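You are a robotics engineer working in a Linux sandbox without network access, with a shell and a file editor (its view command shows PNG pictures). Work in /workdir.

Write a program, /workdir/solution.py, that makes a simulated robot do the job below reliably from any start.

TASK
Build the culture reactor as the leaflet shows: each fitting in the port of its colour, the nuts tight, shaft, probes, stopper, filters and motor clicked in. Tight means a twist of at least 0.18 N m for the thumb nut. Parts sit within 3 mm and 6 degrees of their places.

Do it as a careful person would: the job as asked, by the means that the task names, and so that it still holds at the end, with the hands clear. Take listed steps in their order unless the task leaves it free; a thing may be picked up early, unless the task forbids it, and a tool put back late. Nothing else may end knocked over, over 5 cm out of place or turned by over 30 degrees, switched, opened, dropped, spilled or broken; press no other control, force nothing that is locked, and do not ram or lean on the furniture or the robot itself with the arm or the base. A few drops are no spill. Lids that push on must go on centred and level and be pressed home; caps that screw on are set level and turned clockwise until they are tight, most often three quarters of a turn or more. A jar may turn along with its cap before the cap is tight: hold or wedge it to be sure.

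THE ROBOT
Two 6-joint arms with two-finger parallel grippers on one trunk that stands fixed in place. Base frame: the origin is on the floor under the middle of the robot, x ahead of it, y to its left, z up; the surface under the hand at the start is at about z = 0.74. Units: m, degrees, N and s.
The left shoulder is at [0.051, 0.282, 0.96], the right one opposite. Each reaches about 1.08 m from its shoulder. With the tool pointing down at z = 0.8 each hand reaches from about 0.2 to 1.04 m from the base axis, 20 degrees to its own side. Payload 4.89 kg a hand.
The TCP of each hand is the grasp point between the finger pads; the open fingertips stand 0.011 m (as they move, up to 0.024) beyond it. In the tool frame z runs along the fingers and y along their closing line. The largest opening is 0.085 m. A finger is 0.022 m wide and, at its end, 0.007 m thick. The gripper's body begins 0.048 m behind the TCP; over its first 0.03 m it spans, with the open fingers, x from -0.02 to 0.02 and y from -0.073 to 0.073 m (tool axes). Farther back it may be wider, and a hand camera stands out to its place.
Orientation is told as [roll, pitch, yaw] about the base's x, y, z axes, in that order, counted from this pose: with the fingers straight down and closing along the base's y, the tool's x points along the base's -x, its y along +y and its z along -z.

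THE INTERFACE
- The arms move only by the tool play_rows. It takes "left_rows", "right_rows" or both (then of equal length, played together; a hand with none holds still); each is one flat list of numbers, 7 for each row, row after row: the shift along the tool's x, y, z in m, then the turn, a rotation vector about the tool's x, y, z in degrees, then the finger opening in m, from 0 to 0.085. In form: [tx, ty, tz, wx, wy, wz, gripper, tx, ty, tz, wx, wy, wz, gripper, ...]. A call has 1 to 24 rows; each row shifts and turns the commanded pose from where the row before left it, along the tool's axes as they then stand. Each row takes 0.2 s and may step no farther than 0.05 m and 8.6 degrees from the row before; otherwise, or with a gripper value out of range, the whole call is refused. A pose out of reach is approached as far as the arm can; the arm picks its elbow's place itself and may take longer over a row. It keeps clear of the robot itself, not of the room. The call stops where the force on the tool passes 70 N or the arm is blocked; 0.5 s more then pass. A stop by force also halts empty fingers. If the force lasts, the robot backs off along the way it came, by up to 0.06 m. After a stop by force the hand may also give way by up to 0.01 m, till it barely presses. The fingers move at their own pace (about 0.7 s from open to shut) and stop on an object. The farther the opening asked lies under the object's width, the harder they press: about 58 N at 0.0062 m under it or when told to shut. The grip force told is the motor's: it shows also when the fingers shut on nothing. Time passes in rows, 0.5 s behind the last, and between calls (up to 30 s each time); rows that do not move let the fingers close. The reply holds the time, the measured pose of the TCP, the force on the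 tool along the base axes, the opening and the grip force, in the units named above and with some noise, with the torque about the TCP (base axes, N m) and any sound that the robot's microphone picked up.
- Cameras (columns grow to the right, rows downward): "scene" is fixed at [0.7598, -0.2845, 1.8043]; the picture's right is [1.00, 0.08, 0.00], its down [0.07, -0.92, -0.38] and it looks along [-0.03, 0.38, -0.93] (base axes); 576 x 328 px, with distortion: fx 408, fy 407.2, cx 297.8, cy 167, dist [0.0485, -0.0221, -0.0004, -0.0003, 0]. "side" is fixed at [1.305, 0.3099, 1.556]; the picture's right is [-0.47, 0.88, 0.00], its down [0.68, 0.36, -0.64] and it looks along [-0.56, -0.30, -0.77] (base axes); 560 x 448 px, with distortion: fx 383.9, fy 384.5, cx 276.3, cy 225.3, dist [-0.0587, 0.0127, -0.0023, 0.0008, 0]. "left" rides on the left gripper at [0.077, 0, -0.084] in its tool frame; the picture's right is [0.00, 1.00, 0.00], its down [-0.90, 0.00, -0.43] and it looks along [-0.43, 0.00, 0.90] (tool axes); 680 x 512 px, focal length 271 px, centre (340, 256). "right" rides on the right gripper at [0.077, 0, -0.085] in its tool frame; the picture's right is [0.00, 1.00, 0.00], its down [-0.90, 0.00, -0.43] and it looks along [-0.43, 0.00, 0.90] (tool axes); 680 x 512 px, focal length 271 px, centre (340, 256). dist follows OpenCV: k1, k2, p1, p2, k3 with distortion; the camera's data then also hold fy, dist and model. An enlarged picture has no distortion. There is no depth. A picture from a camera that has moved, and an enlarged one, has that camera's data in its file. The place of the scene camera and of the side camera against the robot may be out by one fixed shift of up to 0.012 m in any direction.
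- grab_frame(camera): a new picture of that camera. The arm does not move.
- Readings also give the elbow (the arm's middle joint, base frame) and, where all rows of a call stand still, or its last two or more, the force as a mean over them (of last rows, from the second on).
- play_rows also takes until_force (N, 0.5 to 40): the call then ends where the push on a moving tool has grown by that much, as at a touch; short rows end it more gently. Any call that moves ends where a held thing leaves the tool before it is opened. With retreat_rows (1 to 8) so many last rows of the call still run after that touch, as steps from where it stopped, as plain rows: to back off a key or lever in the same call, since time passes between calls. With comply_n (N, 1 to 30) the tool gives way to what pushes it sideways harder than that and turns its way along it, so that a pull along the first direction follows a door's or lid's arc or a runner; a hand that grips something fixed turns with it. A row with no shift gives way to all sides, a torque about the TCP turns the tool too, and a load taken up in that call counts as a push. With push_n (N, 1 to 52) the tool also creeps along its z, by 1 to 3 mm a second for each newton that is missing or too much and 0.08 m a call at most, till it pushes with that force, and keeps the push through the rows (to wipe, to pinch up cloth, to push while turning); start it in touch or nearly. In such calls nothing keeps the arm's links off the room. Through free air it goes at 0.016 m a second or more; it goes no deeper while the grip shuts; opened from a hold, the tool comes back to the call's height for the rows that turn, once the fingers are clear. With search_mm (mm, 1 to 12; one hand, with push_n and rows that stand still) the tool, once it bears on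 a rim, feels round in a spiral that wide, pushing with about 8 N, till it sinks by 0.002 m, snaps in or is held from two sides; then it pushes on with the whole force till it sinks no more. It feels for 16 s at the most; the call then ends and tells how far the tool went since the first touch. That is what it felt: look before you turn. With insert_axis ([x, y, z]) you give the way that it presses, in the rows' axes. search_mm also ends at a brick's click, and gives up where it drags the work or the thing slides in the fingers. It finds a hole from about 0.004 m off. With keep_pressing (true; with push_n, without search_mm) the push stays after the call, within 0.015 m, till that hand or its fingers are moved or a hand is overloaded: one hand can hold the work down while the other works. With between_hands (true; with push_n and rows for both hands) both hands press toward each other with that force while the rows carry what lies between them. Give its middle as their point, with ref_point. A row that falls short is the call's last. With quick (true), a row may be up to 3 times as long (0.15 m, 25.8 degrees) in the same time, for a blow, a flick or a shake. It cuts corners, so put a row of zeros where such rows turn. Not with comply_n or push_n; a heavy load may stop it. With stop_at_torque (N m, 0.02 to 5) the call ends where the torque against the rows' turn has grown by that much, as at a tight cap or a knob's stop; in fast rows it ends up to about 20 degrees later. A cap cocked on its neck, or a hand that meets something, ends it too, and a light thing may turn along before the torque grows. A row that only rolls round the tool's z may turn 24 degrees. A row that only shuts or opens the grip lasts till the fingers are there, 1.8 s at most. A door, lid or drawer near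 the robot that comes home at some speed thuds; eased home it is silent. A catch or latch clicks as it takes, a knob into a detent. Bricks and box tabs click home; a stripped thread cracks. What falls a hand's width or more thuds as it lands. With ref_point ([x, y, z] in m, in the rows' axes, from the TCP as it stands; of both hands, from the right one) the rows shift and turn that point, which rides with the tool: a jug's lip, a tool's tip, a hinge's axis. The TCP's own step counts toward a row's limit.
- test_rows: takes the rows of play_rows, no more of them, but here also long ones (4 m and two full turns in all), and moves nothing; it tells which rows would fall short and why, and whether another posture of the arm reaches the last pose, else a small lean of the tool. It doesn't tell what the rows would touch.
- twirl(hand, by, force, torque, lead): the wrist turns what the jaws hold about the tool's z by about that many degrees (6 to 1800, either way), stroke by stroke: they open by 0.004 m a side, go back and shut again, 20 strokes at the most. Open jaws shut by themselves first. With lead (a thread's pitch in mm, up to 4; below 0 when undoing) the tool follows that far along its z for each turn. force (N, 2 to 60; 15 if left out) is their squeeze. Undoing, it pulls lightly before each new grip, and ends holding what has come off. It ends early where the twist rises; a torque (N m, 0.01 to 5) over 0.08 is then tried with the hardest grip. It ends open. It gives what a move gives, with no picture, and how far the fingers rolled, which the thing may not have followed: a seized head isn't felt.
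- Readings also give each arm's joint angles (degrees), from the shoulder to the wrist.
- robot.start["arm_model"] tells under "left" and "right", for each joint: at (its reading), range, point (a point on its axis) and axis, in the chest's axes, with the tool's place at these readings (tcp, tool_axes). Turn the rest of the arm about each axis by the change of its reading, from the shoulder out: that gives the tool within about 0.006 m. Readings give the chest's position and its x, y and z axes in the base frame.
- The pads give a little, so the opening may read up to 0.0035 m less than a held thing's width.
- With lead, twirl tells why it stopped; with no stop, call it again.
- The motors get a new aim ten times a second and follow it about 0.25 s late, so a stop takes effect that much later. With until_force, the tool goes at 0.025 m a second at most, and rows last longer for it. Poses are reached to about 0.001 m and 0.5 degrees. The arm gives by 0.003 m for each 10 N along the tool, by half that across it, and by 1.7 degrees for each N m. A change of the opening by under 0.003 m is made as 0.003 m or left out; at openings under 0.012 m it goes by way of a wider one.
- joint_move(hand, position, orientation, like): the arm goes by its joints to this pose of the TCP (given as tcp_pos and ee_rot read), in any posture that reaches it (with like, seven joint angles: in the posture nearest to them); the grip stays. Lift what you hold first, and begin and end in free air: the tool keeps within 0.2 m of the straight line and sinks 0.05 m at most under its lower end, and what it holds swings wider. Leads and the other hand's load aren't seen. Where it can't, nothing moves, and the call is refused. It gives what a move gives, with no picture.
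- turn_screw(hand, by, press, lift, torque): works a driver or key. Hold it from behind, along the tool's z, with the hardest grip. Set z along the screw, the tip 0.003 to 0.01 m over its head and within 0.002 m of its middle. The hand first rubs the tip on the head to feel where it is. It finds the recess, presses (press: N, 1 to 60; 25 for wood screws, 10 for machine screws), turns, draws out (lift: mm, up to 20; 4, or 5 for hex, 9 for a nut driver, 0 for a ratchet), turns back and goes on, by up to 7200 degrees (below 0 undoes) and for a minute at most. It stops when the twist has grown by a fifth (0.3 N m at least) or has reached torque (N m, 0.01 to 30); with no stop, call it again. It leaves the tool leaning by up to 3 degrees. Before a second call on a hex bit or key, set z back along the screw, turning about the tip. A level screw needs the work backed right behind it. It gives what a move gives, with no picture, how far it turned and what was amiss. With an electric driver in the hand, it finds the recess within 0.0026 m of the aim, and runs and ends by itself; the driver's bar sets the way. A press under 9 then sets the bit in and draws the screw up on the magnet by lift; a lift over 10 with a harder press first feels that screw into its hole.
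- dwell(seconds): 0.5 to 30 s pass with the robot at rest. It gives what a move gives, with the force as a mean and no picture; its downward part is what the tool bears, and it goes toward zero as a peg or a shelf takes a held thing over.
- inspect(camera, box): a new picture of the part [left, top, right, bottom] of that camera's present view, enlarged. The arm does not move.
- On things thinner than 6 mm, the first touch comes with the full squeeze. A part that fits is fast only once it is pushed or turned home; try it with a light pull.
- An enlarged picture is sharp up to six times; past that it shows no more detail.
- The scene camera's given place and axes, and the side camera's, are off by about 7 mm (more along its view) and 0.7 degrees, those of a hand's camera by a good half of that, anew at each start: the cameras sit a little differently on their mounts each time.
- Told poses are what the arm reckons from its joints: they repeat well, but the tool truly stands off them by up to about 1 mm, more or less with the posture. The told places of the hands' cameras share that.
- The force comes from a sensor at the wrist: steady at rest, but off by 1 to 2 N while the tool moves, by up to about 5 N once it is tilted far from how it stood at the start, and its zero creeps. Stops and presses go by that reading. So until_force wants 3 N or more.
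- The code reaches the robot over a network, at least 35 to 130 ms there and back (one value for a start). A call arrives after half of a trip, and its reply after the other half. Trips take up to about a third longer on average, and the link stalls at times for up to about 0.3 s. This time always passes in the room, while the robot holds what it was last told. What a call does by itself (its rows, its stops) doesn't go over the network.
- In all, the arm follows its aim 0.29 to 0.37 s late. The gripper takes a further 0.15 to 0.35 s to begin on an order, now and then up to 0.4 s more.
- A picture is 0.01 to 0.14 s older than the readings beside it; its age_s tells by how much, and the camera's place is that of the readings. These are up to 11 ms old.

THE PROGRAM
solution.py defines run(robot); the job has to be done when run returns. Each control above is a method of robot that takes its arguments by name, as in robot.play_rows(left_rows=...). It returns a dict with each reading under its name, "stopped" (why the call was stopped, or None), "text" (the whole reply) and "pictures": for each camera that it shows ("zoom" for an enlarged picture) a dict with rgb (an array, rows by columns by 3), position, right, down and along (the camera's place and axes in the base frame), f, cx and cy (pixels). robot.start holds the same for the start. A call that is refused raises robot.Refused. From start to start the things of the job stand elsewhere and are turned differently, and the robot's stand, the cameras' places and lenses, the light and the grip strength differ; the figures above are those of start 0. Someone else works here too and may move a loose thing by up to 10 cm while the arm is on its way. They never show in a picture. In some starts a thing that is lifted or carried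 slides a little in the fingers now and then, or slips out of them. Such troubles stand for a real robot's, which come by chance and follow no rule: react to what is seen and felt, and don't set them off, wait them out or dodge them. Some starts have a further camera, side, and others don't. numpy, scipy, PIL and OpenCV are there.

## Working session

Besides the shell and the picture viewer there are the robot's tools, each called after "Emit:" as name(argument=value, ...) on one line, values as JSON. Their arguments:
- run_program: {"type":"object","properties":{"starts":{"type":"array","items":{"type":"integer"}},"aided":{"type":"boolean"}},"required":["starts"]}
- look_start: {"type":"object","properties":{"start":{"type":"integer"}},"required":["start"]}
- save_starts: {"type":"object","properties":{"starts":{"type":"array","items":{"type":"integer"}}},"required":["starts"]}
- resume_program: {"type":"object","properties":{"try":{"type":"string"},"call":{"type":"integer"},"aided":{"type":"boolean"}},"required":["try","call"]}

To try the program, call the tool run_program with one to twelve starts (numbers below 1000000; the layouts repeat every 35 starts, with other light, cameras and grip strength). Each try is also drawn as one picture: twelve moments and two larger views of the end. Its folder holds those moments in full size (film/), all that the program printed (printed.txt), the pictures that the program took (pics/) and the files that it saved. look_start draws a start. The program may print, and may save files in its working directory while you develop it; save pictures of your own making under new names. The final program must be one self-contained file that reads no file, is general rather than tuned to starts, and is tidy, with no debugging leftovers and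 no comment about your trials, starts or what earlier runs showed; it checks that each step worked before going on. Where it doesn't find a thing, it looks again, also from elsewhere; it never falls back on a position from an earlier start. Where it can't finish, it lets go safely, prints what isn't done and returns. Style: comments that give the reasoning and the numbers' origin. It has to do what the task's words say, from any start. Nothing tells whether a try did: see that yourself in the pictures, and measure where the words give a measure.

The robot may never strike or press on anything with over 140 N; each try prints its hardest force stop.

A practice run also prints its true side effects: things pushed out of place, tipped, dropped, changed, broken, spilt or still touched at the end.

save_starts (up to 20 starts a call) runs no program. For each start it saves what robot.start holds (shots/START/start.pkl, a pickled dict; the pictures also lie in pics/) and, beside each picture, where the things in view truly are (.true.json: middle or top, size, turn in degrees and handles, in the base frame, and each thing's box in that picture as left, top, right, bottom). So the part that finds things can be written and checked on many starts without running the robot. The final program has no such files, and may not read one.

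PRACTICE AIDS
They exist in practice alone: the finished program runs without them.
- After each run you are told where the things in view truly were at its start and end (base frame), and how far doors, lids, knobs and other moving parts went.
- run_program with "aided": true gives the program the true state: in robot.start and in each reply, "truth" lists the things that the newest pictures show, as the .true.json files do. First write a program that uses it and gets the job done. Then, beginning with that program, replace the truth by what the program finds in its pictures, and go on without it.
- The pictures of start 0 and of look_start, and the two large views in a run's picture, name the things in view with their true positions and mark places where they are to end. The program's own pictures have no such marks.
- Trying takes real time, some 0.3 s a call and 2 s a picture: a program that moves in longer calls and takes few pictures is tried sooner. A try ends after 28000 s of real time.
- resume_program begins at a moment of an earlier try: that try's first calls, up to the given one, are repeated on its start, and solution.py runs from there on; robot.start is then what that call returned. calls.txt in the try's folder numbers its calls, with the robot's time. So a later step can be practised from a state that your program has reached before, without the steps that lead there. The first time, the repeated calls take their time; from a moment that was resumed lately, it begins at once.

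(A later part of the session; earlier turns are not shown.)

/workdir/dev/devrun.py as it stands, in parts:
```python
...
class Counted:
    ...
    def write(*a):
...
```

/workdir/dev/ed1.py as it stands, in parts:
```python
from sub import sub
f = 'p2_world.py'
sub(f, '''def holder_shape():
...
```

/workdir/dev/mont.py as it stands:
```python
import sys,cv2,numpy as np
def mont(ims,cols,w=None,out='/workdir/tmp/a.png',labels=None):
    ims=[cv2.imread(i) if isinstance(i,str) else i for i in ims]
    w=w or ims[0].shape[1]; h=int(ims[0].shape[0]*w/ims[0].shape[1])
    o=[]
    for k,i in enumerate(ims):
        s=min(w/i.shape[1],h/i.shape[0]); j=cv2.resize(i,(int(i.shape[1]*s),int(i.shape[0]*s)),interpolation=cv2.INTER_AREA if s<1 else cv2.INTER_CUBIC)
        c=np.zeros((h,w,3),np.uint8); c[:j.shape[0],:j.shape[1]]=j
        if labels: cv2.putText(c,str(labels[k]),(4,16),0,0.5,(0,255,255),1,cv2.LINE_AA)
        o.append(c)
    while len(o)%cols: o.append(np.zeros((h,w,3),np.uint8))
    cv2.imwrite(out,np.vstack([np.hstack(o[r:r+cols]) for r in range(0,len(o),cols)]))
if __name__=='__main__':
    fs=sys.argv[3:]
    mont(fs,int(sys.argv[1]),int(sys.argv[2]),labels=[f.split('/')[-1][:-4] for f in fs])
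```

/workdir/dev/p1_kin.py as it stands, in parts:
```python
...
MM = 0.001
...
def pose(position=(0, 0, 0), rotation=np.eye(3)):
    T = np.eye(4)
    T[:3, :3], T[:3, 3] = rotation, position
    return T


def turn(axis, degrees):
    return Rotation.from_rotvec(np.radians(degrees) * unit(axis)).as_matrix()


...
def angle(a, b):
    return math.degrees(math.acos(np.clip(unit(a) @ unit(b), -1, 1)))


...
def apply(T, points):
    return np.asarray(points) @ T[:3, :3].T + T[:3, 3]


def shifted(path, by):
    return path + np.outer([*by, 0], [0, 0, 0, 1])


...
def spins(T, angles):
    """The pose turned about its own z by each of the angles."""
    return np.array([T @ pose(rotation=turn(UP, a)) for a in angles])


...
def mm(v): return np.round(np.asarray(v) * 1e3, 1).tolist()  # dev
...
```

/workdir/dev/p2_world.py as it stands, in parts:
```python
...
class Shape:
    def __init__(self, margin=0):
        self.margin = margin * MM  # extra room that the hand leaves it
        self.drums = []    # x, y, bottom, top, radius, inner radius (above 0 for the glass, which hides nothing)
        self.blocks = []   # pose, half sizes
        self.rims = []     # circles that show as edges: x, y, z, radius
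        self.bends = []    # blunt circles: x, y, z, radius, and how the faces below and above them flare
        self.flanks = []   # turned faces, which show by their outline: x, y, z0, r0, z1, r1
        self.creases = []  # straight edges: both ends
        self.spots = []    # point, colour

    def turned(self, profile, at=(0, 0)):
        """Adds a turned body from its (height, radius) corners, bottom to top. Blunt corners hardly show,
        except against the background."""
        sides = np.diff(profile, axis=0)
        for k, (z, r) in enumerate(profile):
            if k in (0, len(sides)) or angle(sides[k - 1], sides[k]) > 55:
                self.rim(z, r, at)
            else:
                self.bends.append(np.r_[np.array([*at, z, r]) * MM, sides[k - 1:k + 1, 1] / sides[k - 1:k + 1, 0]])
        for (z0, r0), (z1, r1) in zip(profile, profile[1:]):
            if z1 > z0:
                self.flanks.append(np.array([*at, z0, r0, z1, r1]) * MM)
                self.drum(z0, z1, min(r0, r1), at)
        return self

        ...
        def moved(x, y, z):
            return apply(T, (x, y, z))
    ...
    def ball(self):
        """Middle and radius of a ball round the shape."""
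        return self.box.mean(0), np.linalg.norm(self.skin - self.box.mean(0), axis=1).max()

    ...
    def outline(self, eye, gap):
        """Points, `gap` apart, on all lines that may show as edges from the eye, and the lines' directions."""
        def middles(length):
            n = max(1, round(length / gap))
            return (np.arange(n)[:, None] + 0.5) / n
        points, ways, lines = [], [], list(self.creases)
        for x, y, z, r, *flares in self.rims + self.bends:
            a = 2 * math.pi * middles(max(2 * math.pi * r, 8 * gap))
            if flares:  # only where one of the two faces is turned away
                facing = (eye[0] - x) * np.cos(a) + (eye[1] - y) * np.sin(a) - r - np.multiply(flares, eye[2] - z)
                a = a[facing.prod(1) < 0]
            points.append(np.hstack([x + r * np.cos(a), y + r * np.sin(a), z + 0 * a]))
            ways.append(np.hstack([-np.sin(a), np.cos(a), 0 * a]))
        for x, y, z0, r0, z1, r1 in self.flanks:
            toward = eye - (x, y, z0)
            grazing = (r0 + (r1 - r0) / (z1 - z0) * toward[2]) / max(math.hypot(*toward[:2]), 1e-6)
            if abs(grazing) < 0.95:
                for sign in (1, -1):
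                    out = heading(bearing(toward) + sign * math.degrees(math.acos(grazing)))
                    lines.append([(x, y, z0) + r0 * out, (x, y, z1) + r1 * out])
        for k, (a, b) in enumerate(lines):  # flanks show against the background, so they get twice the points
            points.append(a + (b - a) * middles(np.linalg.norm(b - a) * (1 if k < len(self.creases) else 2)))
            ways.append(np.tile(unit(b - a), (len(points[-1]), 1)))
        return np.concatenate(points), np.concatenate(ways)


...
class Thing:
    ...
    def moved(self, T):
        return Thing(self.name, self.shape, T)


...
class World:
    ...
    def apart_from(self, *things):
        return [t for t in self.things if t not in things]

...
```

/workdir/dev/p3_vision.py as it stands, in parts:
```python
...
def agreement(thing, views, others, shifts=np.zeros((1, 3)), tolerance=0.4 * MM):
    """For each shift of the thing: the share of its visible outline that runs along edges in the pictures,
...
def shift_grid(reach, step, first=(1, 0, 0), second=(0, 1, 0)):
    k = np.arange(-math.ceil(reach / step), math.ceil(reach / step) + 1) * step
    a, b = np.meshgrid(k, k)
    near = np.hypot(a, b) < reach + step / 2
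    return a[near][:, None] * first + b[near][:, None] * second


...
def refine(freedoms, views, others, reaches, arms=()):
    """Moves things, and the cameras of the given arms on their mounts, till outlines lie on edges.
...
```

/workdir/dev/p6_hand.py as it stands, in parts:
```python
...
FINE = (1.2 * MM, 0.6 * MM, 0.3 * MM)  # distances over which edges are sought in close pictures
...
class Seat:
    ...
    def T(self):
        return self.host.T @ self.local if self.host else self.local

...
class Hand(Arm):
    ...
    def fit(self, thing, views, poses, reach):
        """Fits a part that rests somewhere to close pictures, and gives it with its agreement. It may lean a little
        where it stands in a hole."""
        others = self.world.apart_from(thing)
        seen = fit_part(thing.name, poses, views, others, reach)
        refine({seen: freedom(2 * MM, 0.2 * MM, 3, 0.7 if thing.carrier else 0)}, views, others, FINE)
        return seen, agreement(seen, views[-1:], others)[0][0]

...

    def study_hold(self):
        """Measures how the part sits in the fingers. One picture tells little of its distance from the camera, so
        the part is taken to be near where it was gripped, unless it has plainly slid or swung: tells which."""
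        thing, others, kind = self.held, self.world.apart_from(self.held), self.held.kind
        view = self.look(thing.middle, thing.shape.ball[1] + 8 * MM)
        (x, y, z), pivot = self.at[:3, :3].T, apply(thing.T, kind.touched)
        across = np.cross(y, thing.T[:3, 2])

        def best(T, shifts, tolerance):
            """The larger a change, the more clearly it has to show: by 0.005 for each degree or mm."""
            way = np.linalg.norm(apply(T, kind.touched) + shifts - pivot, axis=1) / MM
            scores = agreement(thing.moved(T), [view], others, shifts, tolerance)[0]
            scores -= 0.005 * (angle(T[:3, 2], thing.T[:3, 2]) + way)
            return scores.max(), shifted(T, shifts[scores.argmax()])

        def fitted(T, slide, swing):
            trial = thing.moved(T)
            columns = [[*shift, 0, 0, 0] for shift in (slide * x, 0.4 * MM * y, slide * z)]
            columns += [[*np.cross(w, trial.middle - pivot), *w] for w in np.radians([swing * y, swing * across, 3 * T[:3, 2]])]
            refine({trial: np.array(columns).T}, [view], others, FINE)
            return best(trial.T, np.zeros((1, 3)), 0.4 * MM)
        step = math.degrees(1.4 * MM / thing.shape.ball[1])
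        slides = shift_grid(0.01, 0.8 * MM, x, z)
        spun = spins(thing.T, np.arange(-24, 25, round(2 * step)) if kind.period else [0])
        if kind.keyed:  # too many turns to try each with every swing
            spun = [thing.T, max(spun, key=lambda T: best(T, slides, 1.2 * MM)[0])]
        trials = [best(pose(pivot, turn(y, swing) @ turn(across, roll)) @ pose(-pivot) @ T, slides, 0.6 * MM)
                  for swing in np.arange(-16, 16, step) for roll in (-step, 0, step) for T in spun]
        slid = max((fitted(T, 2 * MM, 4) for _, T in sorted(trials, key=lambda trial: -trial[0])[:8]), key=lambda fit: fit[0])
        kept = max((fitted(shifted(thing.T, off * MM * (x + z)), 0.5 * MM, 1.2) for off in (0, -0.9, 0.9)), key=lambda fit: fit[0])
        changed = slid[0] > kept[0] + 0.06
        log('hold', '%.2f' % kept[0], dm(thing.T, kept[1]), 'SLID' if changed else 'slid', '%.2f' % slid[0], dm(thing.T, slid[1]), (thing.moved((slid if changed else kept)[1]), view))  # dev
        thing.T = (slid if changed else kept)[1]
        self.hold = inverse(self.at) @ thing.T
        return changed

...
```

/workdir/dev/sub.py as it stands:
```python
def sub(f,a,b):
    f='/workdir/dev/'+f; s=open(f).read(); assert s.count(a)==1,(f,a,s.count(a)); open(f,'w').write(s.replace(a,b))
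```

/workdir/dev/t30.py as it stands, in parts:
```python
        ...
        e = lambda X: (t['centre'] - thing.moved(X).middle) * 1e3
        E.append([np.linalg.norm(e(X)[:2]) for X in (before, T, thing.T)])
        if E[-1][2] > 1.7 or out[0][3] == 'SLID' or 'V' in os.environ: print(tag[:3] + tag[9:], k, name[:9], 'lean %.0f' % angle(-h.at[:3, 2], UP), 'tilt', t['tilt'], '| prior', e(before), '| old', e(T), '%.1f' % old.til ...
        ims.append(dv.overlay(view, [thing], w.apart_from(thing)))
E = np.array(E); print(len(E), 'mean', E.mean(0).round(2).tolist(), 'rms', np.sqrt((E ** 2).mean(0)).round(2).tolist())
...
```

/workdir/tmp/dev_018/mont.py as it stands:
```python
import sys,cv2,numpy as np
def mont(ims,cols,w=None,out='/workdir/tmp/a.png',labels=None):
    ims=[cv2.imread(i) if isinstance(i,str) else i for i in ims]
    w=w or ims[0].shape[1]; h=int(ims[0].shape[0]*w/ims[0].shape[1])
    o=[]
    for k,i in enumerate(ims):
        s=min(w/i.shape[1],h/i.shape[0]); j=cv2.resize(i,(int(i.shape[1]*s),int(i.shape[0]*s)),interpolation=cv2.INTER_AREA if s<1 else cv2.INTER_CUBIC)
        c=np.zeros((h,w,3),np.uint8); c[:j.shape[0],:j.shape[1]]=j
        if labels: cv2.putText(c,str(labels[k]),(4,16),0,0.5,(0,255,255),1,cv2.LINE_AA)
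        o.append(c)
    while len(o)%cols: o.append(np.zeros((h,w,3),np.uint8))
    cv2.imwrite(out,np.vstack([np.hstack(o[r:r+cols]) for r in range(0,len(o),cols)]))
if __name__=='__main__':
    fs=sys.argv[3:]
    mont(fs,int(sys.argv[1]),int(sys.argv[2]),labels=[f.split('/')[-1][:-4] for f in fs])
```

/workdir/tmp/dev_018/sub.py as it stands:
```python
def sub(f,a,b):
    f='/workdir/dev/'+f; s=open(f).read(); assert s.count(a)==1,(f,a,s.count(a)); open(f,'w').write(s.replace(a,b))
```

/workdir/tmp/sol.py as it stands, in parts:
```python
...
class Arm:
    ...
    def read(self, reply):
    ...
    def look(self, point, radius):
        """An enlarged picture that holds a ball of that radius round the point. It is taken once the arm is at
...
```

```bash
cd /workdir/dev; cat > e.py <<'EOF'
from sub import sub
sub('p2_world.py', """                self.bends.append(np.r_[np.array([*at, z, r]) * MM, sides[k - 1:k + 1, 1] / sides[k - 1:k + 1, 0]])
""", """                self.bends.append(np.r_[np.array([*at, z, r]) * MM, sides[k - 1], sides[k]])
""")
sub('p2_world.py', "and how the faces below and above them flare", "and the profile's steps before and after them")
sub('p2_world.py', """        for x, y, z, r, *flares in self.rims + self.bends:""", """        for x, y, z, r, *steps in self.rims + self.bends:""")
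sub('p2_world.py', """            if flares:  # only where one of the two faces is turned away
                facing = (eye[0] - x) * np.cos(a) + (eye[1] - y) * np.sin(a) - r - np.multiply(flares, eye[2] - z)
                a = a[facing.prod(1) < 0]
""", """            if steps:  # only where just one of the two faces is turned away
                out = (eye[0] - x) * np.cos(a) + (eye[1] - y) * np.sin(a) - r
                a = a[(out * steps[::2] - (eye[2] - z) * np.array(steps[1::2])).prod(1) < 0]
""")
sub('p6_hand.py', """            \"\"\"The larger a change, the more clearly it has to show: by 0.005 for each degree or mm.\"\"\"
            way = np.linalg.norm(apply(T, kind.touched) + shifts - pivot, axis=1) / MM
            scores = agreement(thing.moved(T), [view], others, shifts, tolerance)[0]
            scores -= 0.005 * (angle(T[:3, 2], thing.T[:3, 2]) + way)
""", """            \"\"\"The larger a change, the more clearly it has to show: by 0.005 for each degree or mm. Nor may a
            pose gain by hiding some of the outline.\"\"\"
            way = np.linalg.norm(apply(T, kind.touched) + shifts - pivot, axis=1) / MM
            scores, length = agreement(thing.moved(T), [view], others, shifts, tolerance)
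            scores = scores * min(length / shown, 1) - 0.005 * (angle(T[:3, 2], thing.T[:3, 2]) + way)
""")
sub('p6_hand.py', """        across = np.cross(y, thing.T[:3, 2])
""", """        across, shown = np.cross(y, thing.T[:3, 2]), agreement(thing, [view], others)[1] + 1 * MM
""")
EOF
./py e.py; (./py t30.py nut,imp,sleeve,coupling,plate 024 026 > /workdir/tmp/h1.txt 2>&1 &) ; ./py t30.py probe,pipe,condenser,stopper,shaft 024 026 > /workdir/tmp/h2.txt 2>&1; sleep 60; cat /workdir/tmp/h1.txt /workdir/tmp/h2.txt | sed 's/  */ /g; s/\[ /[/g' | cut -c1-150
```

```text
02418 3 plastic i lean 0 tilt 0 | prior [0.3 -2.3 0.2] | old [0.1 -1.9 0.3] 0.4 | new [0.1 -1.9 0.3] 0.4 0.69 slid 0.69
02418 33 plastic i lean 0 tilt 1 | prior [-1.6 -1.7 -0.5] | old [-1.7 -1.8 -0.4] 0.6 | new [-1.7 -1.8 -0.4] 0.7 0.56 slid 0.57
02433 6 spacer sl lean 0 tilt 0 | prior [0.1 0.8 -0.2] | old [-1. 1.4 -0.1] 0.4 | new [-1. 1.4 -0.1] 0.4 0.86 slid 0.85
02433 32 plastic i lean 0 tilt 0 | prior [2.4 0.5 0.3] | old [2.1 0.7 0.5] 0.2 | new [2.1 0.6 0.4] 0.2 0.56 slid 0.56
02433 47 thumb nut lean 22 tilt 0 | prior [-1.3 -0.7 -0.5] | old [-1.4 -1.2 -0.3] 0.1 | new [-1.4 -1.2 -0.3] 0.1 0.72 slid 0.72
0261 37 steel imp lean 0 tilt 0 | prior [-13. 232.7 -177.3] | old [-13.1 232.9 -177.2] 0.4 | new [-13.1 232.8 -177.3] 0.4 0.57 slid 0.57
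0261 42 spacer sl lean 0 tilt 0 | prior [-86.7 80. -178. ] | old [-87.5 80.1 -177.8] 0.2 | new [-87.6 80.2 -177.7] 0.2 0.47 slid 0.47
0261 47 plastic i lean 0 tilt 0 | prior [-208.9 -118.1 -176.6] | old [-209. -118.3 -176.2] 0.3 | new [-209.1 -118.3 -176. ] 0.2 0.55 slid 0.55
0261 54 head plat lean 22 tilt 0 | prior [237. 45.1 -177.7] | old [236.3 45.9 -178. ] 0.8 | new [236.3 45.9 -178. ] 0.7 0.79 slid 0.79
02621 30 plastic i lean 0 tilt 1 | prior [2.4 2.9 -0.4] | old [2. 2.9 -0.2] 0.8 | new [2.1 2.9 -0.1] 0.9 0.46 slid 0.46
02624 13 steel imp lean 12 tilt 0 | prior [-1. 1.2 0.7] | old [-1. 1.4 0.8] 0.2 | new [-1. 1.5 1. ] 0.3 0.57 slid 0.57
02624 16 steel imp lean 0 tilt 0 | prior [0. 1.7 0.2] | old [-0.1 2. 0.4] 0.5 | new [-0. 1.9 0.3] 0.6 0.39 slid 0.39
02624 21 spacer sl lean 0 tilt 0 | prior [0. 1.9 -0.3] | old [-0.5 1.9 0. ] 0.4 | new [-0.5 1.9 0.1] 0.4 0.68 slid 0.68
02624 26 plastic i lean 12 tilt 1 | prior [-2. -2.2 0.3] | old [-2.9 -1.5 0.3] 0.6 | new [-2.9 -1.5 0.2] 0.7 0.70 slid 0.70
02624 29 plastic i lean 0 tilt 0 | prior [-1.3 -1.5 0.3] | old [-2. -0.7 0.2] 0.6 | new [-2. -0.7 0.2] 0.6 0.51 slid 0.51
02624 34 head plat lean 30 tilt 5 | prior [-1.2 -0.1 -1.3] | old [-0.5 0.8 -0.2] 5.9 | new [-0.6 0.8 -0.1] 6.0 0.56 SLID 0.83
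02624 40 thumb nut lean 1 tilt 0 | prior [0.3 2.5 -0. ] | old [-0.3 2.3 0.5] 0.2 | new [-0.3 2.4 0.6] 0.2 0.79 slid 0.79
02624 57 thumb nut lean 60 tilt 1 | prior [0.1 0.3 -0.9] | old [-0.8 1.6 0.5] 0.9 | new [-4.3 -1.9 8.1] 13.8 0.32 SLID 0.60
02624 58 thumb nut lean 59 tilt 2 | prior [-0.8 1.9 -0. ] | old [-0.9 2.5 0.3] 2.2 | new [-0.9 2.5 0.4] 2.0 0.76 slid 0.75
02634 26 plastic i lean 0 tilt 0 | prior [0.2 2.7 -0.1] | old [-0.2 2.5 0.2] 0.4 | new [-0.2 2.6 0.3] 0.5 0.40 slid 0.41
0264 3 thumb nut lean 1 tilt 1 | prior [1.6 1.5 0. ] | old [0.7 2.6 0.7] 1.5 | new [0.8 2.7 0.9] 1.4 0.77 slid 0.79
0264 18 steel imp lean 0 tilt 0 | prior [0.7 1.2 0.1] | old [0.5 1.8 0.1] 0.9 | new [0.6 1.9 0.1] 0.9 0.58 slid 0.58
68 mean [13.31, 13.44, 13.51] rms [52.04, 52.05, 52.06]
0261 86 blanking lean 48 tilt 4 | prior [-1.8 -0.5 -0.4] | old [-1.9 -0.4 -0.3] 0.2 | new [-1.9 -0.4 -0.1] 0.2 0.66 slid 0.66
0261 108 acidity p lean 30 tilt 1 | prior [0.2 -0.8 -0.1] | old [-0.9 0.4 -0.5] 1.4 | new [-0.7 0.5 -0.7] 1.1 0.58 SLID 0.71
02621 71 blanking lean 0 tilt 90 | prior [-0.8 0.8 0.8] | old [-1.5 1.4 0.7] 89.4 | new [-1.6 1.4 0.9] 89.3 0.60 slid 0.60
02621 81 blanking lean 50 tilt 3 | prior [-0.3 1.5 -0.3] | old [-0.3 1.6 -0.3] 0.4 | new [-0.4 2.1 -0. ] 1.7 0.70 slid 0.71
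02621 101 acidity p lean 30 tilt 3 | prior [-1.5 -1.3 -0.4] | old [0.6 1.3 0.5] 4.2 | new [-2.9 -1.1 9.6] 1.4 0.72 SLID 0.80
02621 102 acidity p lean 33 tilt 1 | prior [0.9 1.8 0.4] | old [0.5 1.8 0.7] 0.4 | new [0.5 1.8 1.1] 0.4 0.89 slid 0.90
02621 112 air pipe lean 0 tilt 0 | prior [-0.8 1.6 -0.1] | old [0. 2. 0.3] 0.1 | new [0. 2. 0.6] 0.1 0.70 slid 0.70
02624 8 stirrer s lean 0 tilt 0 | prior [-1.6 1.4 0.1] | old [-0.9 1.6 0.1] 0.3 | new [-0.9 1.6 0.1] 0.4 0.65 slid 0.66
02631 13 stirrer s lean 19 tilt 4 | prior [-2.4 -2.3 -0.3] | old [-2.5 -2.4 -0.1] 0.2 | new [-2.6 -2.4 -0.2] 0.2 0.61 slid 0.66
02631 15 stirrer s lean 18 tilt 5 | prior [-3.2 -2.6 0.2] | old [-2.1 -2.1 0.2] 1.6 | new [0.5 0.8 1.9] 4.6 0.40 SLID 0.56
02631 17 stirrer s lean 20 tilt 5 | prior [-3.8 -1.3 -0.1] | old [-4.5 -1.7 4. ] 2.1 | new [-5.7 -2.2 0.7] 2.0 0.50 SLID 0.62
02631 18 stirrer s lean 18 tilt 7 | prior [-4.1 -1.9 4.4] | old [-3.4 -1.3 4.1] 1.2 | new [-6.1 -2.7 4. ] 2.3 0.34 SLID 0.49
02631 25 stirrer s lean 19 tilt 7 | prior [-0.3 -4.2 4.7] | old [0.7 -4.6 9. ] 1.0 | new [0.8 0.6 6. ] 4.7 0.45 SLID 0.56
02631 26 stirrer s lean 19 tilt 7 | prior [0.4 -5. 9.4] | old [0.4 -5.4 9.4] 0.4 | new [0.5 -6.3 9.6] 1.3 0.45 slid 0.48
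0264 13 stirrer s lean 11 tilt 1 | prior [1.5 1.7 2. ] | old [1.3 1.5 2. ] 0.4 | new [1.5 1.6 1.9] 0.5 0.81 slid 0.81
63 mean [1.23, 1.46, 1.41] rms [1.66, 1.83, 1.9]
```

```bash
cd /workdir/log; for s in 13 4; do echo "--- $s"; grep -vE "    off|    risen|  down |hunt|  found|  check" 026_start$s/log.txt | cut -c1-170 | tail -n +2 | head -48; done
```

```text
--- 13
46/61s survey [('rack', [722.6, -77.9]), ('base', [793.0, 122.6]), ('leafl', [1180.4, 86.5]), ('holde', [640.2, 18.0]), ('head ', [1080.3, 326.3])]  []
46/61s clutter []
46/61s == stage 1 stirrer shaft cpu 64
62/117s base [792.2, 121.7, 740.0] 134.29 ([-0.7, -0.9, -0.0], [0.0, 0.0, 0.1]) agree 0.74 0.56 ([1.0, -1.7, -1.3], [0.0, -0.4, -0.3]) #1 #2 #3 #4 #5 true-seen [-0.2, 0.3
65/122s fit stirrer shaft [707.8, -129.4, 804.4] by [-0.9, -1.8, -0.1] tilt 0.5 agree 0.86 #6 true-seen [0.2, 0.4, -0.4] tilt 0
65/122s pick stirrer shaft lean 0 [-0.0, -0.0, 118.5]
69/125s fit stirrer shaft [707.7, -129.8, 804.4] by [-0.2, -0.4, -0.1] tilt 0.8 agree 0.82 #7 true-seen [0.3, 0.8, -0.4] tilt 0
72/130s grip 10.0 ([0.2, 0.3, 0.7], [-0.1, 0.0, 0.0]) [0.2 0.1 0.9]
76/137s     stop [739.5, -71.5, 1042.2] aim [52.7, 193.6, -8.0] [-0.2  0.2 -0.5] [-0.03 -0.02  0.01] INDUCED: the held thing left the tool
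76/137s TROUBLE the stirrer shaft slipped out of the fingers
134/221s survey [('rack', [722.6, -77.9]), ('base', [792.2, 121.7]), ('leafl', [1180.4, 86.5]), ('holde', [640.2, 18.0]), ('head ', [1080.3, 326.3])]  []
137/228s   rests 0.41 0.38 differ 2
147/246s   scrutiny stirrer shaft False [804.6, 17.4, 744.9] tilt 90 agree 0.47
147/246s   scrutiny stirrer shaft False [772.3, -43.5, 782.9] tilt 90 agree 0.60
147/246s   scrutiny stirrer shaft False [808.3, 10.9, 764.9] tilt 90 agree 0.53
147/246s scrutinised [786.5, -53.7, 740.0] 0.60 #8 #9 #10 true-seen [-0.3, -1.5, 2.1] tilt 90
147/246s clutter [[795.0, -23.0, 740.0]]
153/301s shoved stirrer shaft [-26.0, -15.0, 0.0] [4.0, 0.0, 18.0] slant 0 [-31.3, -18.1, -0.3]
159/308s   rests 0.44 0.60 differ 5
159/308s fit stirrer shaft [758.5, -58.5, 782.8] by [11.4, -0.4, -0.1] tilt 90.0 agree 0.60 #11 true-seen [9.5, 15.5, 2.2] tilt 90
165/359s     stop [793.9, -23.4, 806.6] aim [-6.2, -5.8, -0.4] [-0.4 -0.1  0.2] [ 0.03 -0.04  0.  ] stopped in row 8 (left hand): the force on the tool changed by as much
165/359s shoved stirrer shaft [-21.2, -21.2, 0.0] [4.0, 0.0, 18.0] slant 0 [-20.0, -20.3, 0.4]
171/366s   rests 0.51 0.67 differ 2
171/366s fit stirrer shaft [748.6, -65.8, 782.7] by [5.4, 7.9, -0.1] tilt 90.0 agree 0.67 #12 true-seen [13.4, 23.8, 2.3] tilt 90
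177/417s     stop [787.4, -16.1, 808.4] aim [-5.3, -6.3, -1.5] [-2.5 -0.3  2.4] [ 0.02 -0.22  0.13] stopped in row 8 (left hand): the force on the tool changed by as much
177/417s shoved stirrer shaft [-21.2, -21.2, 0.0] [4.0, -7.0, 18.0] slant 35 [-20.9, -19.8, 1.5]
184/432s   rests 0.50 0.49 differ 1
184/432s fit stirrer shaft [739.0, -79.3, 782.7] by [5.8, 1.9, -0.0] tilt 90.0 agree 0.50 #13 true-seen [22.0, 37.3, 2.3] tilt 90
191/488s shoved stirrer shaft [7.8, 29.0, 0.0] [4.0, 0.0, 18.0] slant 28 [8.9, 34.0, -0.3]
197/495s   rests 0.39 0.35 differ 7
207/511s   scrutiny stirrer shaft False [788.3, 0.5, 744.9] tilt 90 agree 0.58
207/511s   scrutiny stirrer shaft False [793.2, -4.6, 782.9] tilt 90 agree 0.37
207/511s   scrutiny stirrer shaft False [790.4, -4.7, 764.9] tilt 90 agree 0.62
207/511s scrutinised [746.3, -52.1, 777.7] 0.62 #14 #15 #16 true-seen [-29.4, -37.3, 20.1] tilt 90
210/526s shoved stirrer shaft [86.9, -23.3, 0.0] [4.0, 7.0, 18.0] slant 0 [94.0, -24.8, 0.5]
215/532s   rests 0.02 0.05 differ 11
215/532s fit stirrer shaft [875.3, -16.2, 764.9] by [-2.2, 11.9, -0.0] tilt 90.0 agree 0.02 #17 true-seen [-108.3, -30.8, 20.1] tilt 90
215/532s TROUBLE the stirrer shaft is not where it was
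270/612s survey [('rack', [722.6, -77.9]), ('base', [792.2, 121.7]), ('leafl', [1180.4, 86.5]), ('holde', [640.2, 18.0]), ('head ', [1080.3, 326.3])]  []
273/619s   rests 0.48 0.56 differ 0
273/619s fit stirrer shaft [757.3, -58.6, 744.9] by [-14.1, 3.3, 0.0] tilt 90.0 agree 0.56 #18 true-seen [9.7, 11.6, 40.1] tilt 90
273/619s clutter [[741.0, -56.0, 778.0], [741.0, -74.0, 740.0], [807.0, -41.0, 740.0]]
275/645s TROUBLE there is no way to bring the stirrer shaft to its place
291/702s base [792.0, 121.8, 740.0] 134.50 ([-0.2, 0.0, 0.0], [0.0, 0.0, 0.2]) agree 0.73 0.56 ([0.8, -1.9, -1.1], [-0.1, -0.4, -0.5]) #19 #20 #21 #22 #23 true-seen [-0.0
292/726s TROUBLE there is no way to bring the stirrer shaft to its place
292/726s TROUBLE there is no way to bring the stirrer shaft to its place
292/726s TROUBLE there is no way to bring the stirrer shaft to its place
292/726s TROUBLE there is no way to bring the stirrer shaft to its place
--- 4
46/58s survey [('rack', [752.4, -146.5]), ('base', [889.3, 57.0]), ('leafl', [1221.5, 65.8]), ('holde', [676.1, -18.7]), ('head ', [1106.2, 272.4])]  []
46/58s clutter []
46/58s == stage 1 stirrer shaft cpu 60
46/58s draw [-80.0, 70.0, 0.0] ['thumb nut']
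49/93s   rests 0.60 0.60 differ 0
49/93s fit thumb nut [781.5, 194.8, 748.9] by [-1.4, -1.7, -0.1] tilt 0.0 agree 0.60 #1 true-seen [0.5, 2.2, 0.1] tilt 0
49/93s relocate thumb nut left [840.0, 340.0] lean 0 tilt 0 to 0
52/98s fit thumb nut [781.6, 194.8, 748.6] by [0.1, 0.0, -0.4] tilt 0.0 agree 0.64 #2 true-seen [0.4, 2.2, 0.4] tilt 0
55/103s grip 25.6 ([0.8, 0.0, 0.6], [-0.3, -0.2, -0.3]) [-0.8  0.3  0.5]
59/108s hold 0.78 ([1.0, -1.0, -0.7], [0.9, 0.0, 0.1]) slid 0.79 ([0.4, -1.6, -1.8], [0.3, 0.3, 2.6]) #3 true-seen [0.7, 2.6, 0.7] tilt 1
68/121s base [889.2, 56.9, 740.0] 132.90 ([-0.1, -0.2, 0.0], [0.0, 0.0, 0.1]) agree 0.70 0.52 ([3.4, 3.7, -3.7], [0.0, -0.1, -0.1]) #4 true-seen [-1.2, 1.1, 0.0] tilt 0
73/135s drag [-80.0, 70.0, 0.0] [-77.7, 66.6, -2.5] 4.8 [ 6.  -7.4 -1.4]
91/164s base [810.1, 123.2, 740.0] 129.78 ([-1.3, -0.2, -0.0], [0.0, 0.0, -3.1]) agree 0.76 0.57 ([2.4, 3.0, -5.4], [-0.1, -0.1, -0.2]) #5 #6 #7 #8 #9 true-seen [-0.1, 0.
94/170s fit stirrer shaft [734.1, -195.6, 804.4] by [-1.4, -0.3, -0.1] tilt 0.3 agree 0.86 #10 true-seen [0.9, 1.6, -0.4] tilt 0
94/170s pick stirrer shaft lean 12 [2.0, -1.7, 120.2]
97/174s fit stirrer shaft [734.0, -195.8, 804.3] by [-0.1, -0.2, -0.1] tilt 0.1 agree 0.83 #11 true-seen [1.0, 1.8, -0.3] tilt 0
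100/179s grip 9.9 ([-1.0, 0.1, 0.5], [0.2, 0.1, 0.1]) [0.4 1.  0.7]
106/188s hold 0.62 ([-1.3, -1.7, 0.1], [-0.6, 0.5, 0.5]) SLID 0.78 ([-0.4, -0.9, -2.3], [0.4, -0.7, 1.3]) #12 true-seen [1.6, 1.5, 2.7] tilt 0
109/191s hold 0.83 ([0.1, 0.1, 0.0], [0.0, 0.0, 0.0]) slid 0.83 ([0.2, 0.2, -0.1], [0.0, -0.1, 0.1]) #13 true-seen [1.3, 1.5, 2.0] tilt 1
111/192s sight base ([-0.2, -0.4, 0.0], [0.0, 0.0, -0.0]) agree 0.86 of 120 #14 true-seen [0.1, 1.2, 0.0] tilt 0
114/197s     stop [808.5, 122.4, 889.0] aim [-1.0, 0.7, -0.2] [0.3 1.  1.1] [-0.14  0.09 -0.02] stopped in row 2 (left hand): the force on the tool changed by as much as 
119/204s     stop [810.2, 122.8, 912.4] aim [-0.0, 0.3, -5.2] [-0.6 -0.1  0.6] [ 0.02 -0.09  0.01] stopped in row 2 (left hand): the force on the tool changed by as much 
119/204s   touch ([0.3, -0.0, 0.2], [0.3, 0.1, -0.1]) [-0.6 -0.1  0.6] 
120/206s      heard: snap
120/206s     pushed [-2.7 -0.7 19.2]
121/207s   press 20 ([0.4, -0.4, -1.0], [0.2, -0.1, -0.2]) [-0.8 -1.7  9.2] heard: snap
125/211s confirm stirrer shaft [-0.1, 0.1, -0.5] agree 0.78 #15 true-seen [0.3, 1.1, 1.0] tilt 0
125/211s == stage 2 steel impeller cpu 70
129/216s   rests 0.77 0.54 differ 0
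129/216s fit steel impeller [614.0, 90.3, 749.5] by [-1.5, 0.5, 0.0] tilt 0.0 agree 0.77 #16 true-seen [1.0, 0.7, 0.5] tilt 0
129/216s pick steel impeller lean 0 [0.0, 0.0, 35.9]
132/219s fit steel impeller [614.1, 90.2, 749.5] by [0.1, -0.1, -0.0] tilt 0.0 agree 0.65 #17 true-seen [0.9, 0.8, 0.5] tilt 0
135/224s grip 16.8 ([0.3, -0.5, 0.2], [-0.0, -0.1, -0.3]) [ 0.  -0.4  0.4]
140/231s hold 0.58 ([0.1, -0.8, 0.1], [-0.8, 0.2, -0.9]) slid 0.59 ([-0.2, -0.8, -0.3], [-0.4, 0.7, -1.8]) #18 true-seen [0.5, 1.8, 0.1] tilt 0
142/234s sight stirrer shaft ([0.0, 0.2, 0.0], [0.0, 0.0, 0.0]) agree 0.86 of 403 #19 true-seen [0.0, 1.0, 0.5] tilt 0
149/244s confirm steel impeller [-0.1, 0.0, -1.0] agree 0.44 #20 true-seen [1.2, 1.0, 1.5] tilt 0
149/244s == stage 3 spacer sleeve cpu 73
154/250s   rests 0.87 0.87 differ 0
154/250s fit spacer sleeve [939.2, 240.2, 749.9] by [0.1, -0.5, -0.1] tilt 0.0 agree 0.87 #21 true-seen [-0.2, 1.8, 0.1] tilt 0
154/250s pick spacer sleeve lean 0 [0.0, 0.0, 28.4]
157/253s fit spacer sleeve [939.2, 240.2, 750.0] by [0.0, -0.0, 0.1] tilt 0.0 agree 0.83 #22 true-seen [-0.2, 1.8, -0.0] tilt 0
160/258s grip 15.7 ([0.3, 0.1, 0.6], [0.0, -0.1, -0.0]) [-0.2  0.3  0.4]
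164/263s hold 0.82 ([0.3, -0.4, -0.3], [0.1, -0.1, 0.0]) slid 0.83 ([0.1, -0.5, -0.7], [0.2, -0.1, 0.2]) #23 true-seen [0.5, 1.4, -0.0] tilt 0
166/264s sight stirrer shaft ([-0.1, 0.0, 0.0], [0.0, 0.0, -0.0]) agree 0.69 of 490 #24 true-seen [0.1, 1.0, 0.5] tilt 0
173/275s confirm spacer sleeve [-0.3, 0.1, -0.1] agree 0.75 #25 true-seen [0.3, 1.9, 0.1] tilt 0
173/275s == stage 4 plastic impeller cpu 75
179/292s   rests 0.84 0.84 differ 0
179/292s fit plastic impeller [969.7, -75.6, 749.5] by [-1.3, 0.2, 0.0] tilt 0.0 agree 0.84 #26 true-seen [-2.7, 0.6, 0.5] tilt 0
```

```bash
cd /workdir/dev; cat > e.py <<'EOF'
from sub import sub
s = open('p6_hand.py').read()
a = s.index("    def study_hold(self):"); b = s.index("        log('hold', ")
s = s[:a] + '''    def study_hold(self):
        """Measures how the part sits in the fingers. One picture tells little of its distance from the camera, so
        the part is taken to be near where it was gripped, unless it has plainly slid or swung: tells which."""
        thing, others, kind = self.held, self.world.apart_from(self.held), self.held.kind
        view = self.look(thing.middle, thing.shape.ball[1] + 8 * MM)
        (x, y, z), pivot = self.at[:3, :3].T, apply(thing.T, kind.touched)
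        across, step = np.cross(y, thing.T[:3, 2]), math.degrees(1.4 * MM / thing.shape.ball[1])

        def best(T, shifts, tolerance):
            """The larger a change, the more clearly it has to show: by 0.005 for each degree or mm."""
            way = np.linalg.norm(apply(T, kind.touched) + shifts - pivot, axis=1) / MM
            scores = agreement(thing.moved(T), [view], others, shifts, tolerance)[0]
            scores -= 0.005 * (angle(T[:3, 2], thing.T[:3, 2]) + way)
            return scores.max(), shifted(T, shifts[scores.argmax()])

        def fitted(T, slide, swing):
            trial = thing.moved(T)
            columns = [[*shift, 0, 0, 0] for shift in (slide * x, 0.4 * MM * y, slide * z)]
            columns += [[*np.cross(w, trial.middle - pivot), *w] for w in np.radians([swing * y, swing * across, 3 * T[:3, 2]])]
            refine({trial: np.array(columns).T}, [view], others, FINE)
            return best(trial.T, np.zeros((1, 3)), 0.4 * MM)

        def search(poses, shifts, count, *freedoms):
            trials = sorted((best(T, shifts, 0.6 * MM) for T in poses), key=lambda trial: -trial[0])
            return max((fitted(T, *freedoms) for T in [thing.T, *[T for _, T in trials[:count]]]), key=lambda fit: fit[0])
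        slides = shift_grid(0.01, 0.8 * MM, x, z)
        spun = spins(thing.T, np.arange(-24, 25, round(2 * step)) if kind.period else [0])
        if kind.keyed:  # too many turns to try each with every swing
            spun = [thing.T, max(spun, key=lambda T: best(T, slides, 1.2 * MM)[0])]
        slid = search([pose(pivot, turn(y, swing) @ turn(across, roll)) @ pose(-pivot) @ T for T in spun
                       for swing in np.arange(-16, 16, step) for roll in (-step, 0, step)], slides, 8, 2 * MM, 4)
        kept = search([thing.T], shift_grid(1.6 * MM, 0.4 * MM, *view.T[:3, :2].T), 1, 0.4 * MM, 1.2)
        changed = slid[0] > kept[0] + 0.06
''' + s[b:]
open('p6_hand.py', 'w').write(s)
sub('t30.py', "        E.append(", "        if np.linalg.norm(e(before)) > 30: continue\n        E.append(")
sub('t30.py', "E[-1][2] > 1.7 or", "E[-1][2] > E[-1][0] + 1 or")
EOF
./py e.py; (./py t30.py nut,imp,sleeve,coupling,plate 024 026 018_start0 018_start3 019_start2 > /workdir/tmp/h1.txt 2>&1 &) ; ./py t30.py probe,pipe,condenser,stopper,shaft 024 026 018 > /workdir/tmp/h2.txt 2>&1; sleep 100; cat /workdir/tmp/h1.txt /workdir/tmp/h2.txt | sed 's/  */ /g; s/\[ /[/g' | cut -c1-150
```

```text
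0180 23 plastic i lean 0 tilt 0 | prior [2.6 -0.2 0.1] | old [2.6 0.1 0.3] 0.2 | new [2.7 0.2 0.4] 0.5 0.34 SLID 0.48
01922 31 head plat lean 22 tilt 5 | prior [0.5 0.4 0.5] | old [0.5 1. 0.8] 0.8 | new [0.2 0.8 0.4] 5.9 0.42 SLID 0.68
02433 6 spacer sl lean 0 tilt 0 | prior [0.1 0.8 -0.2] | old [-1. 1.4 -0.1] 0.4 | new [-1.1 1.4 -0.1] 0.4 0.86 slid 0.86
02624 34 head plat lean 30 tilt 5 | prior [-1.2 -0.1 -1.3] | old [-0.5 0.8 -0.2] 5.9 | new [-0.6 0.8 -0.1] 6.0 0.62 SLID 0.83
02624 57 thumb nut lean 60 tilt 1 | prior [0.1 0.3 -0.9] | old [-0.8 1.6 0.5] 0.9 | new [-0.8 2.2 -0.2] 1.4 0.75 slid 0.60
97 mean [1.12, 1.23, 1.24] rms [1.38, 1.48, 1.5]
02621 71 blanking lean 0 tilt 90 | prior [-0.8 0.8 0.8] | old [-1.5 1.4 0.7] 89.4 | new [-1.6 1.4 0.8] 89.3 0.61 slid 0.62
02631 13 stirrer s lean 19 tilt 4 | prior [-2.4 -2.3 -0.3] | old [-2.5 -2.4 -0.1] 0.2 | new [0.4 0.7 0.7] 3.7 0.61 SLID 0.86
02631 15 stirrer s lean 18 tilt 5 | prior [-3.2 -2.6 0.2] | old [-2.1 -2.1 0.2] 1.6 | new [0.9 1.2 1.5] 5.3 0.41 SLID 0.88
02631 17 stirrer s lean 20 tilt 5 | prior [-3.8 -1.3 -0.1] | old [-4.5 -1.7 4. ] 2.1 | new [0.6 0.9 1.1] 4.5 0.48 SLID 0.78
02631 18 stirrer s lean 18 tilt 7 | prior [-4.1 -1.9 4.4] | old [-3.4 -1.3 4.1] 1.2 | new [0.7 0.5 -0.4] 6.9 0.36 SLID 0.75
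02631 25 stirrer s lean 19 tilt 7 | prior [-0.3 -4.2 4.7] | old [0.7 -4.6 9. ] 1.0 | new [0.8 1.5 3.2] 6.6 0.45 SLID 0.89
02631 26 stirrer s lean 19 tilt 7 | prior [0.4 -5. 9.4] | old [0.4 -5.4 9.4] 0.4 | new [0.6 0.2 1.2] 7.3 0.41 SLID 0.86
102 mean [1.02, 1.21, 0.95] rms [1.39, 1.55, 1.08]
```

```bash
cd /workdir/log; grep -vE "    off|    risen|  down |hunt|  check" 026_start4/log.txt | cut -c1-170 | sed -n '/stage 4/,$p' | head -60; cd /workdir/dev;  ./py mont.py 3 600 /workdir/log/026_start13/{008,009,010,011,018}.jpg /workdir/log/026_start23/012.jpg /workdir/log/026_start4/{028,029,030}.jpg
```

```text
173/275s == stage 4 plastic impeller cpu 75
179/292s   rests 0.84 0.84 differ 0
179/292s fit plastic impeller [969.7, -75.6, 749.5] by [-1.3, 0.2, 0.0] tilt 0.0 agree 0.84 #26 true-seen [-2.7, 0.6, 0.5] tilt 0
179/292s relocate plastic impeller right [465.0, -50.0] lean 22 tilt 0 to 0
182/296s fit plastic impeller [969.8, -75.4, 749.3] by [0.1, 0.2, -0.3] tilt 0.0 agree 0.74 #27 true-seen [-2.8, 0.4, 0.7] tilt 0
185/301s grip 17.9 ([0.4, -0.1, 0.1], [0.2, 0.2, 0.1]) [0.1 0.3 0.5]
188/309s     stop [589.8, -30.8, 810.9] aim [-127.0, -23.1, -2.6] [-0.1  0.5  0.4] [-0.09  0.01 -0.02] INDUCED: the held thing left the tool
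188/309s TROUBLE the plastic impeller slipped out of the fingers
244/384s survey [('rack', [752.4, -146.5]), ('base', [809.9, 122.8]), ('leafl', [1221.5, 65.8]), ('holde', [676.1, -18.7]), ('head ', [1106.2, 272.4])] LOST ['plastic imp
244/384s clutter [[636.0, -11.0, 740.0]]
254/403s   scrutiny plastic impeller False [629.6, -0.5, 752.6] tilt 90 agree 0.23
254/403s   scrutiny plastic impeller False [640.4, -13.6, 777.6] tilt 90 agree 0.12
254/403s   scrutiny plastic impeller True [629.5, -2.3, 751.0] tilt 108 agree 0.70
254/403s   scrutiny plastic impeller True [625.9, -1.7, 768.7] tilt 170 agree 0.20
254/403s scrutinised [636.0, -11.0, 740.0] 0.67 #28 #29 #30 true-seen [3.5, 1.3, -1.0] tilt 108
257/435s   rests 0.72 0.28 differ 19
257/435s fit plastic impeller [629.6, -2.2, 751.0] by [0.1, 0.1, -0.0] tilt 108.1 agree 0.72 #31 true-seen [3.4, 1.2, -1.0] tilt 108
257/435s relocate plastic impeller left [465.0, -50.0] lean 60 tilt 108 to 0
261/442s fit plastic impeller [629.6, -2.3, 751.1] by [0.0, -0.2, 0.1] tilt 108.1 agree 0.65 #32 true-seen [3.4, 1.3, -1.1] tilt 108
264/447s   opening 0.0
266/450s TROUBLE the fingers did not close on the plastic impeller as they should
320/525s   found plastic impeller [621.8, -12.1, 749.5] tilt 0 gain 0.159
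320/525s survey [('rack', [752.4, -146.5]), ('base', [809.9, 122.8]), ('leafl', [1221.5, 65.8]), ('holde', [676.1, -18.7]), ('head ', [1106.2, 272.4])]  []
323/530s   rests 0.57 0.81 differ 180
323/530s fit plastic impeller [620.8, -13.3, 749.5] by [-1.0, -1.2, -0.0] tilt 180.0 agree 0.81 #33 true-seen [3.2, 3.3, -0.5] tilt 180
323/530s clutter []
328/556s shoved plastic impeller [-125.6, -33.6, 0.0] [15.5, 0.0, 18.0] slant 28 [-132.0, -36.0, 0.2]
333/560s   rests 0.00 0.02 differ 90
333/560s fit plastic impeller [487.9, -56.0, 749.5] by [-7.5, -9.1, 0.0] tilt 180.0 agree 0.00 #34 true-seen [136.1, 46.0, -0.5] tilt 180
333/560s TROUBLE the plastic impeller is not where it was
375/628s   found plastic impeller [588.5, -34.7, 749.5] tilt 0 gain 0.097
375/628s survey [('rack', [752.4, -146.5]), ('base', [809.9, 122.8]), ('leafl', [1221.5, 65.8]), ('holde', [676.1, -18.7]), ('head ', [1106.2, 272.4])]  []
378/633s   rests 0.57 0.82 differ 180
378/633s fit plastic impeller [587.0, -35.2, 749.4] by [-1.6, -0.5, -0.1] tilt 180.0 agree 0.82 #35 true-seen [37.0, 25.2, -0.4] tilt 180
378/633s clutter []
394/657s base [809.9, 123.2, 740.0] 129.64 ([0.0, 0.3, 0.0], [0.0, 0.0, -0.1]) agree 0.67 0.48 ([2.4, 3.0, -5.7], [-0.1, -0.1, -0.1]) #36 #37 #38 #39 #40 true-seen [0.1, 
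399/673s shoved plastic impeller [-130.0, 0.0, 0.0] [15.4, 0.0, 18.0] slant 28 [-138.1, -0.1, 1.0]
404/679s   rests 0.02 0.06 differ 90
404/679s fit plastic impeller [454.2, -31.8, 749.4] by [-1.7, 3.4, 0.0] tilt 180.0 agree 0.02 #41 true-seen [85.8, 2.8, 0.6] tilt 110
404/679s TROUBLE the plastic impeller is not where it was
461/761s survey [('rack', [752.4, -146.5]), ('base', [809.9, 123.2]), ('leafl', [1221.5, 65.8]), ('holde', [676.1, -18.7]), ('head ', [1106.2, 272.4])] LOST ['plastic imp
461/761s clutter [[537.0, -35.0, 740.0]]
471/781s   scrutiny plastic impeller False [539.6, -33.7, 752.6] tilt 90 agree 0.26
471/781s   scrutiny plastic impeller True [539.0, -33.0, 751.7] tilt 109 agree 0.71
471/781s scrutinised [537.0, -35.0, 740.0] 0.68 #42 #43 #44 true-seen [1.0, 4.0, -1.7] tilt 110
475/822s   rests 0.76 0.35 differ 20
475/822s fit plastic impeller [540.4, -33.9, 751.7] by [1.4, -1.0, -0.0] tilt 109.3 agree 0.76 #45 true-seen [-0.4, 4.9, -1.7] tilt 110
475/822s relocate plastic impeller right [465.0, -50.0] lean 60 tilt 109 to 0
478/830s fit plastic impeller [540.7, -33.1, 752.1] by [0.4, 0.9, 0.4] tilt 109.3 agree 0.60 #46 true-seen [-0.7, 4.1, -2.1] tilt 110
481/835s   opening 0.0
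483/838s TROUBLE the fingers did not close on the plastic impeller as they should
525/902s   found plastic impeller [536.8, -30.5, 752.1] tilt 109 gain 0.156
525/902s survey [('rack', [752.4, -146.5]), ('base', [809.9, 123.2]), ('leafl', [1221.5, 65.8]), ('holde', [676.1, -18.7]), ('head ', [1106.2, 272.4])]  []
528/907s   rests 0.74 0.36 differ 160
528/907s fit plastic impeller [535.0, -29.9, 752.1] by [-1.8, 0.6, -0.0] tilt 109.3 agree 0.74 #47 true-seen [1.0, 3.9, -2.1] tilt 110
528/907s clutter []
531/924s shoved plastic impeller [-26.0, -15.0, 0.0] [4.0, 0.0, 18.0] slant 0 [-32.2, -19.1, 0.3]
536/929s   rests 0.73 0.40 differ 19
536/929s fit plastic impeller [511.7, -39.9, 752.0] by [3.1, 5.2, -0.0] tilt 109.3 agree 0.73 #48 true-seen [1.3, 3.9, -2.0] tilt 110
540/942s   rests 0.75 0.38 differ 21
```

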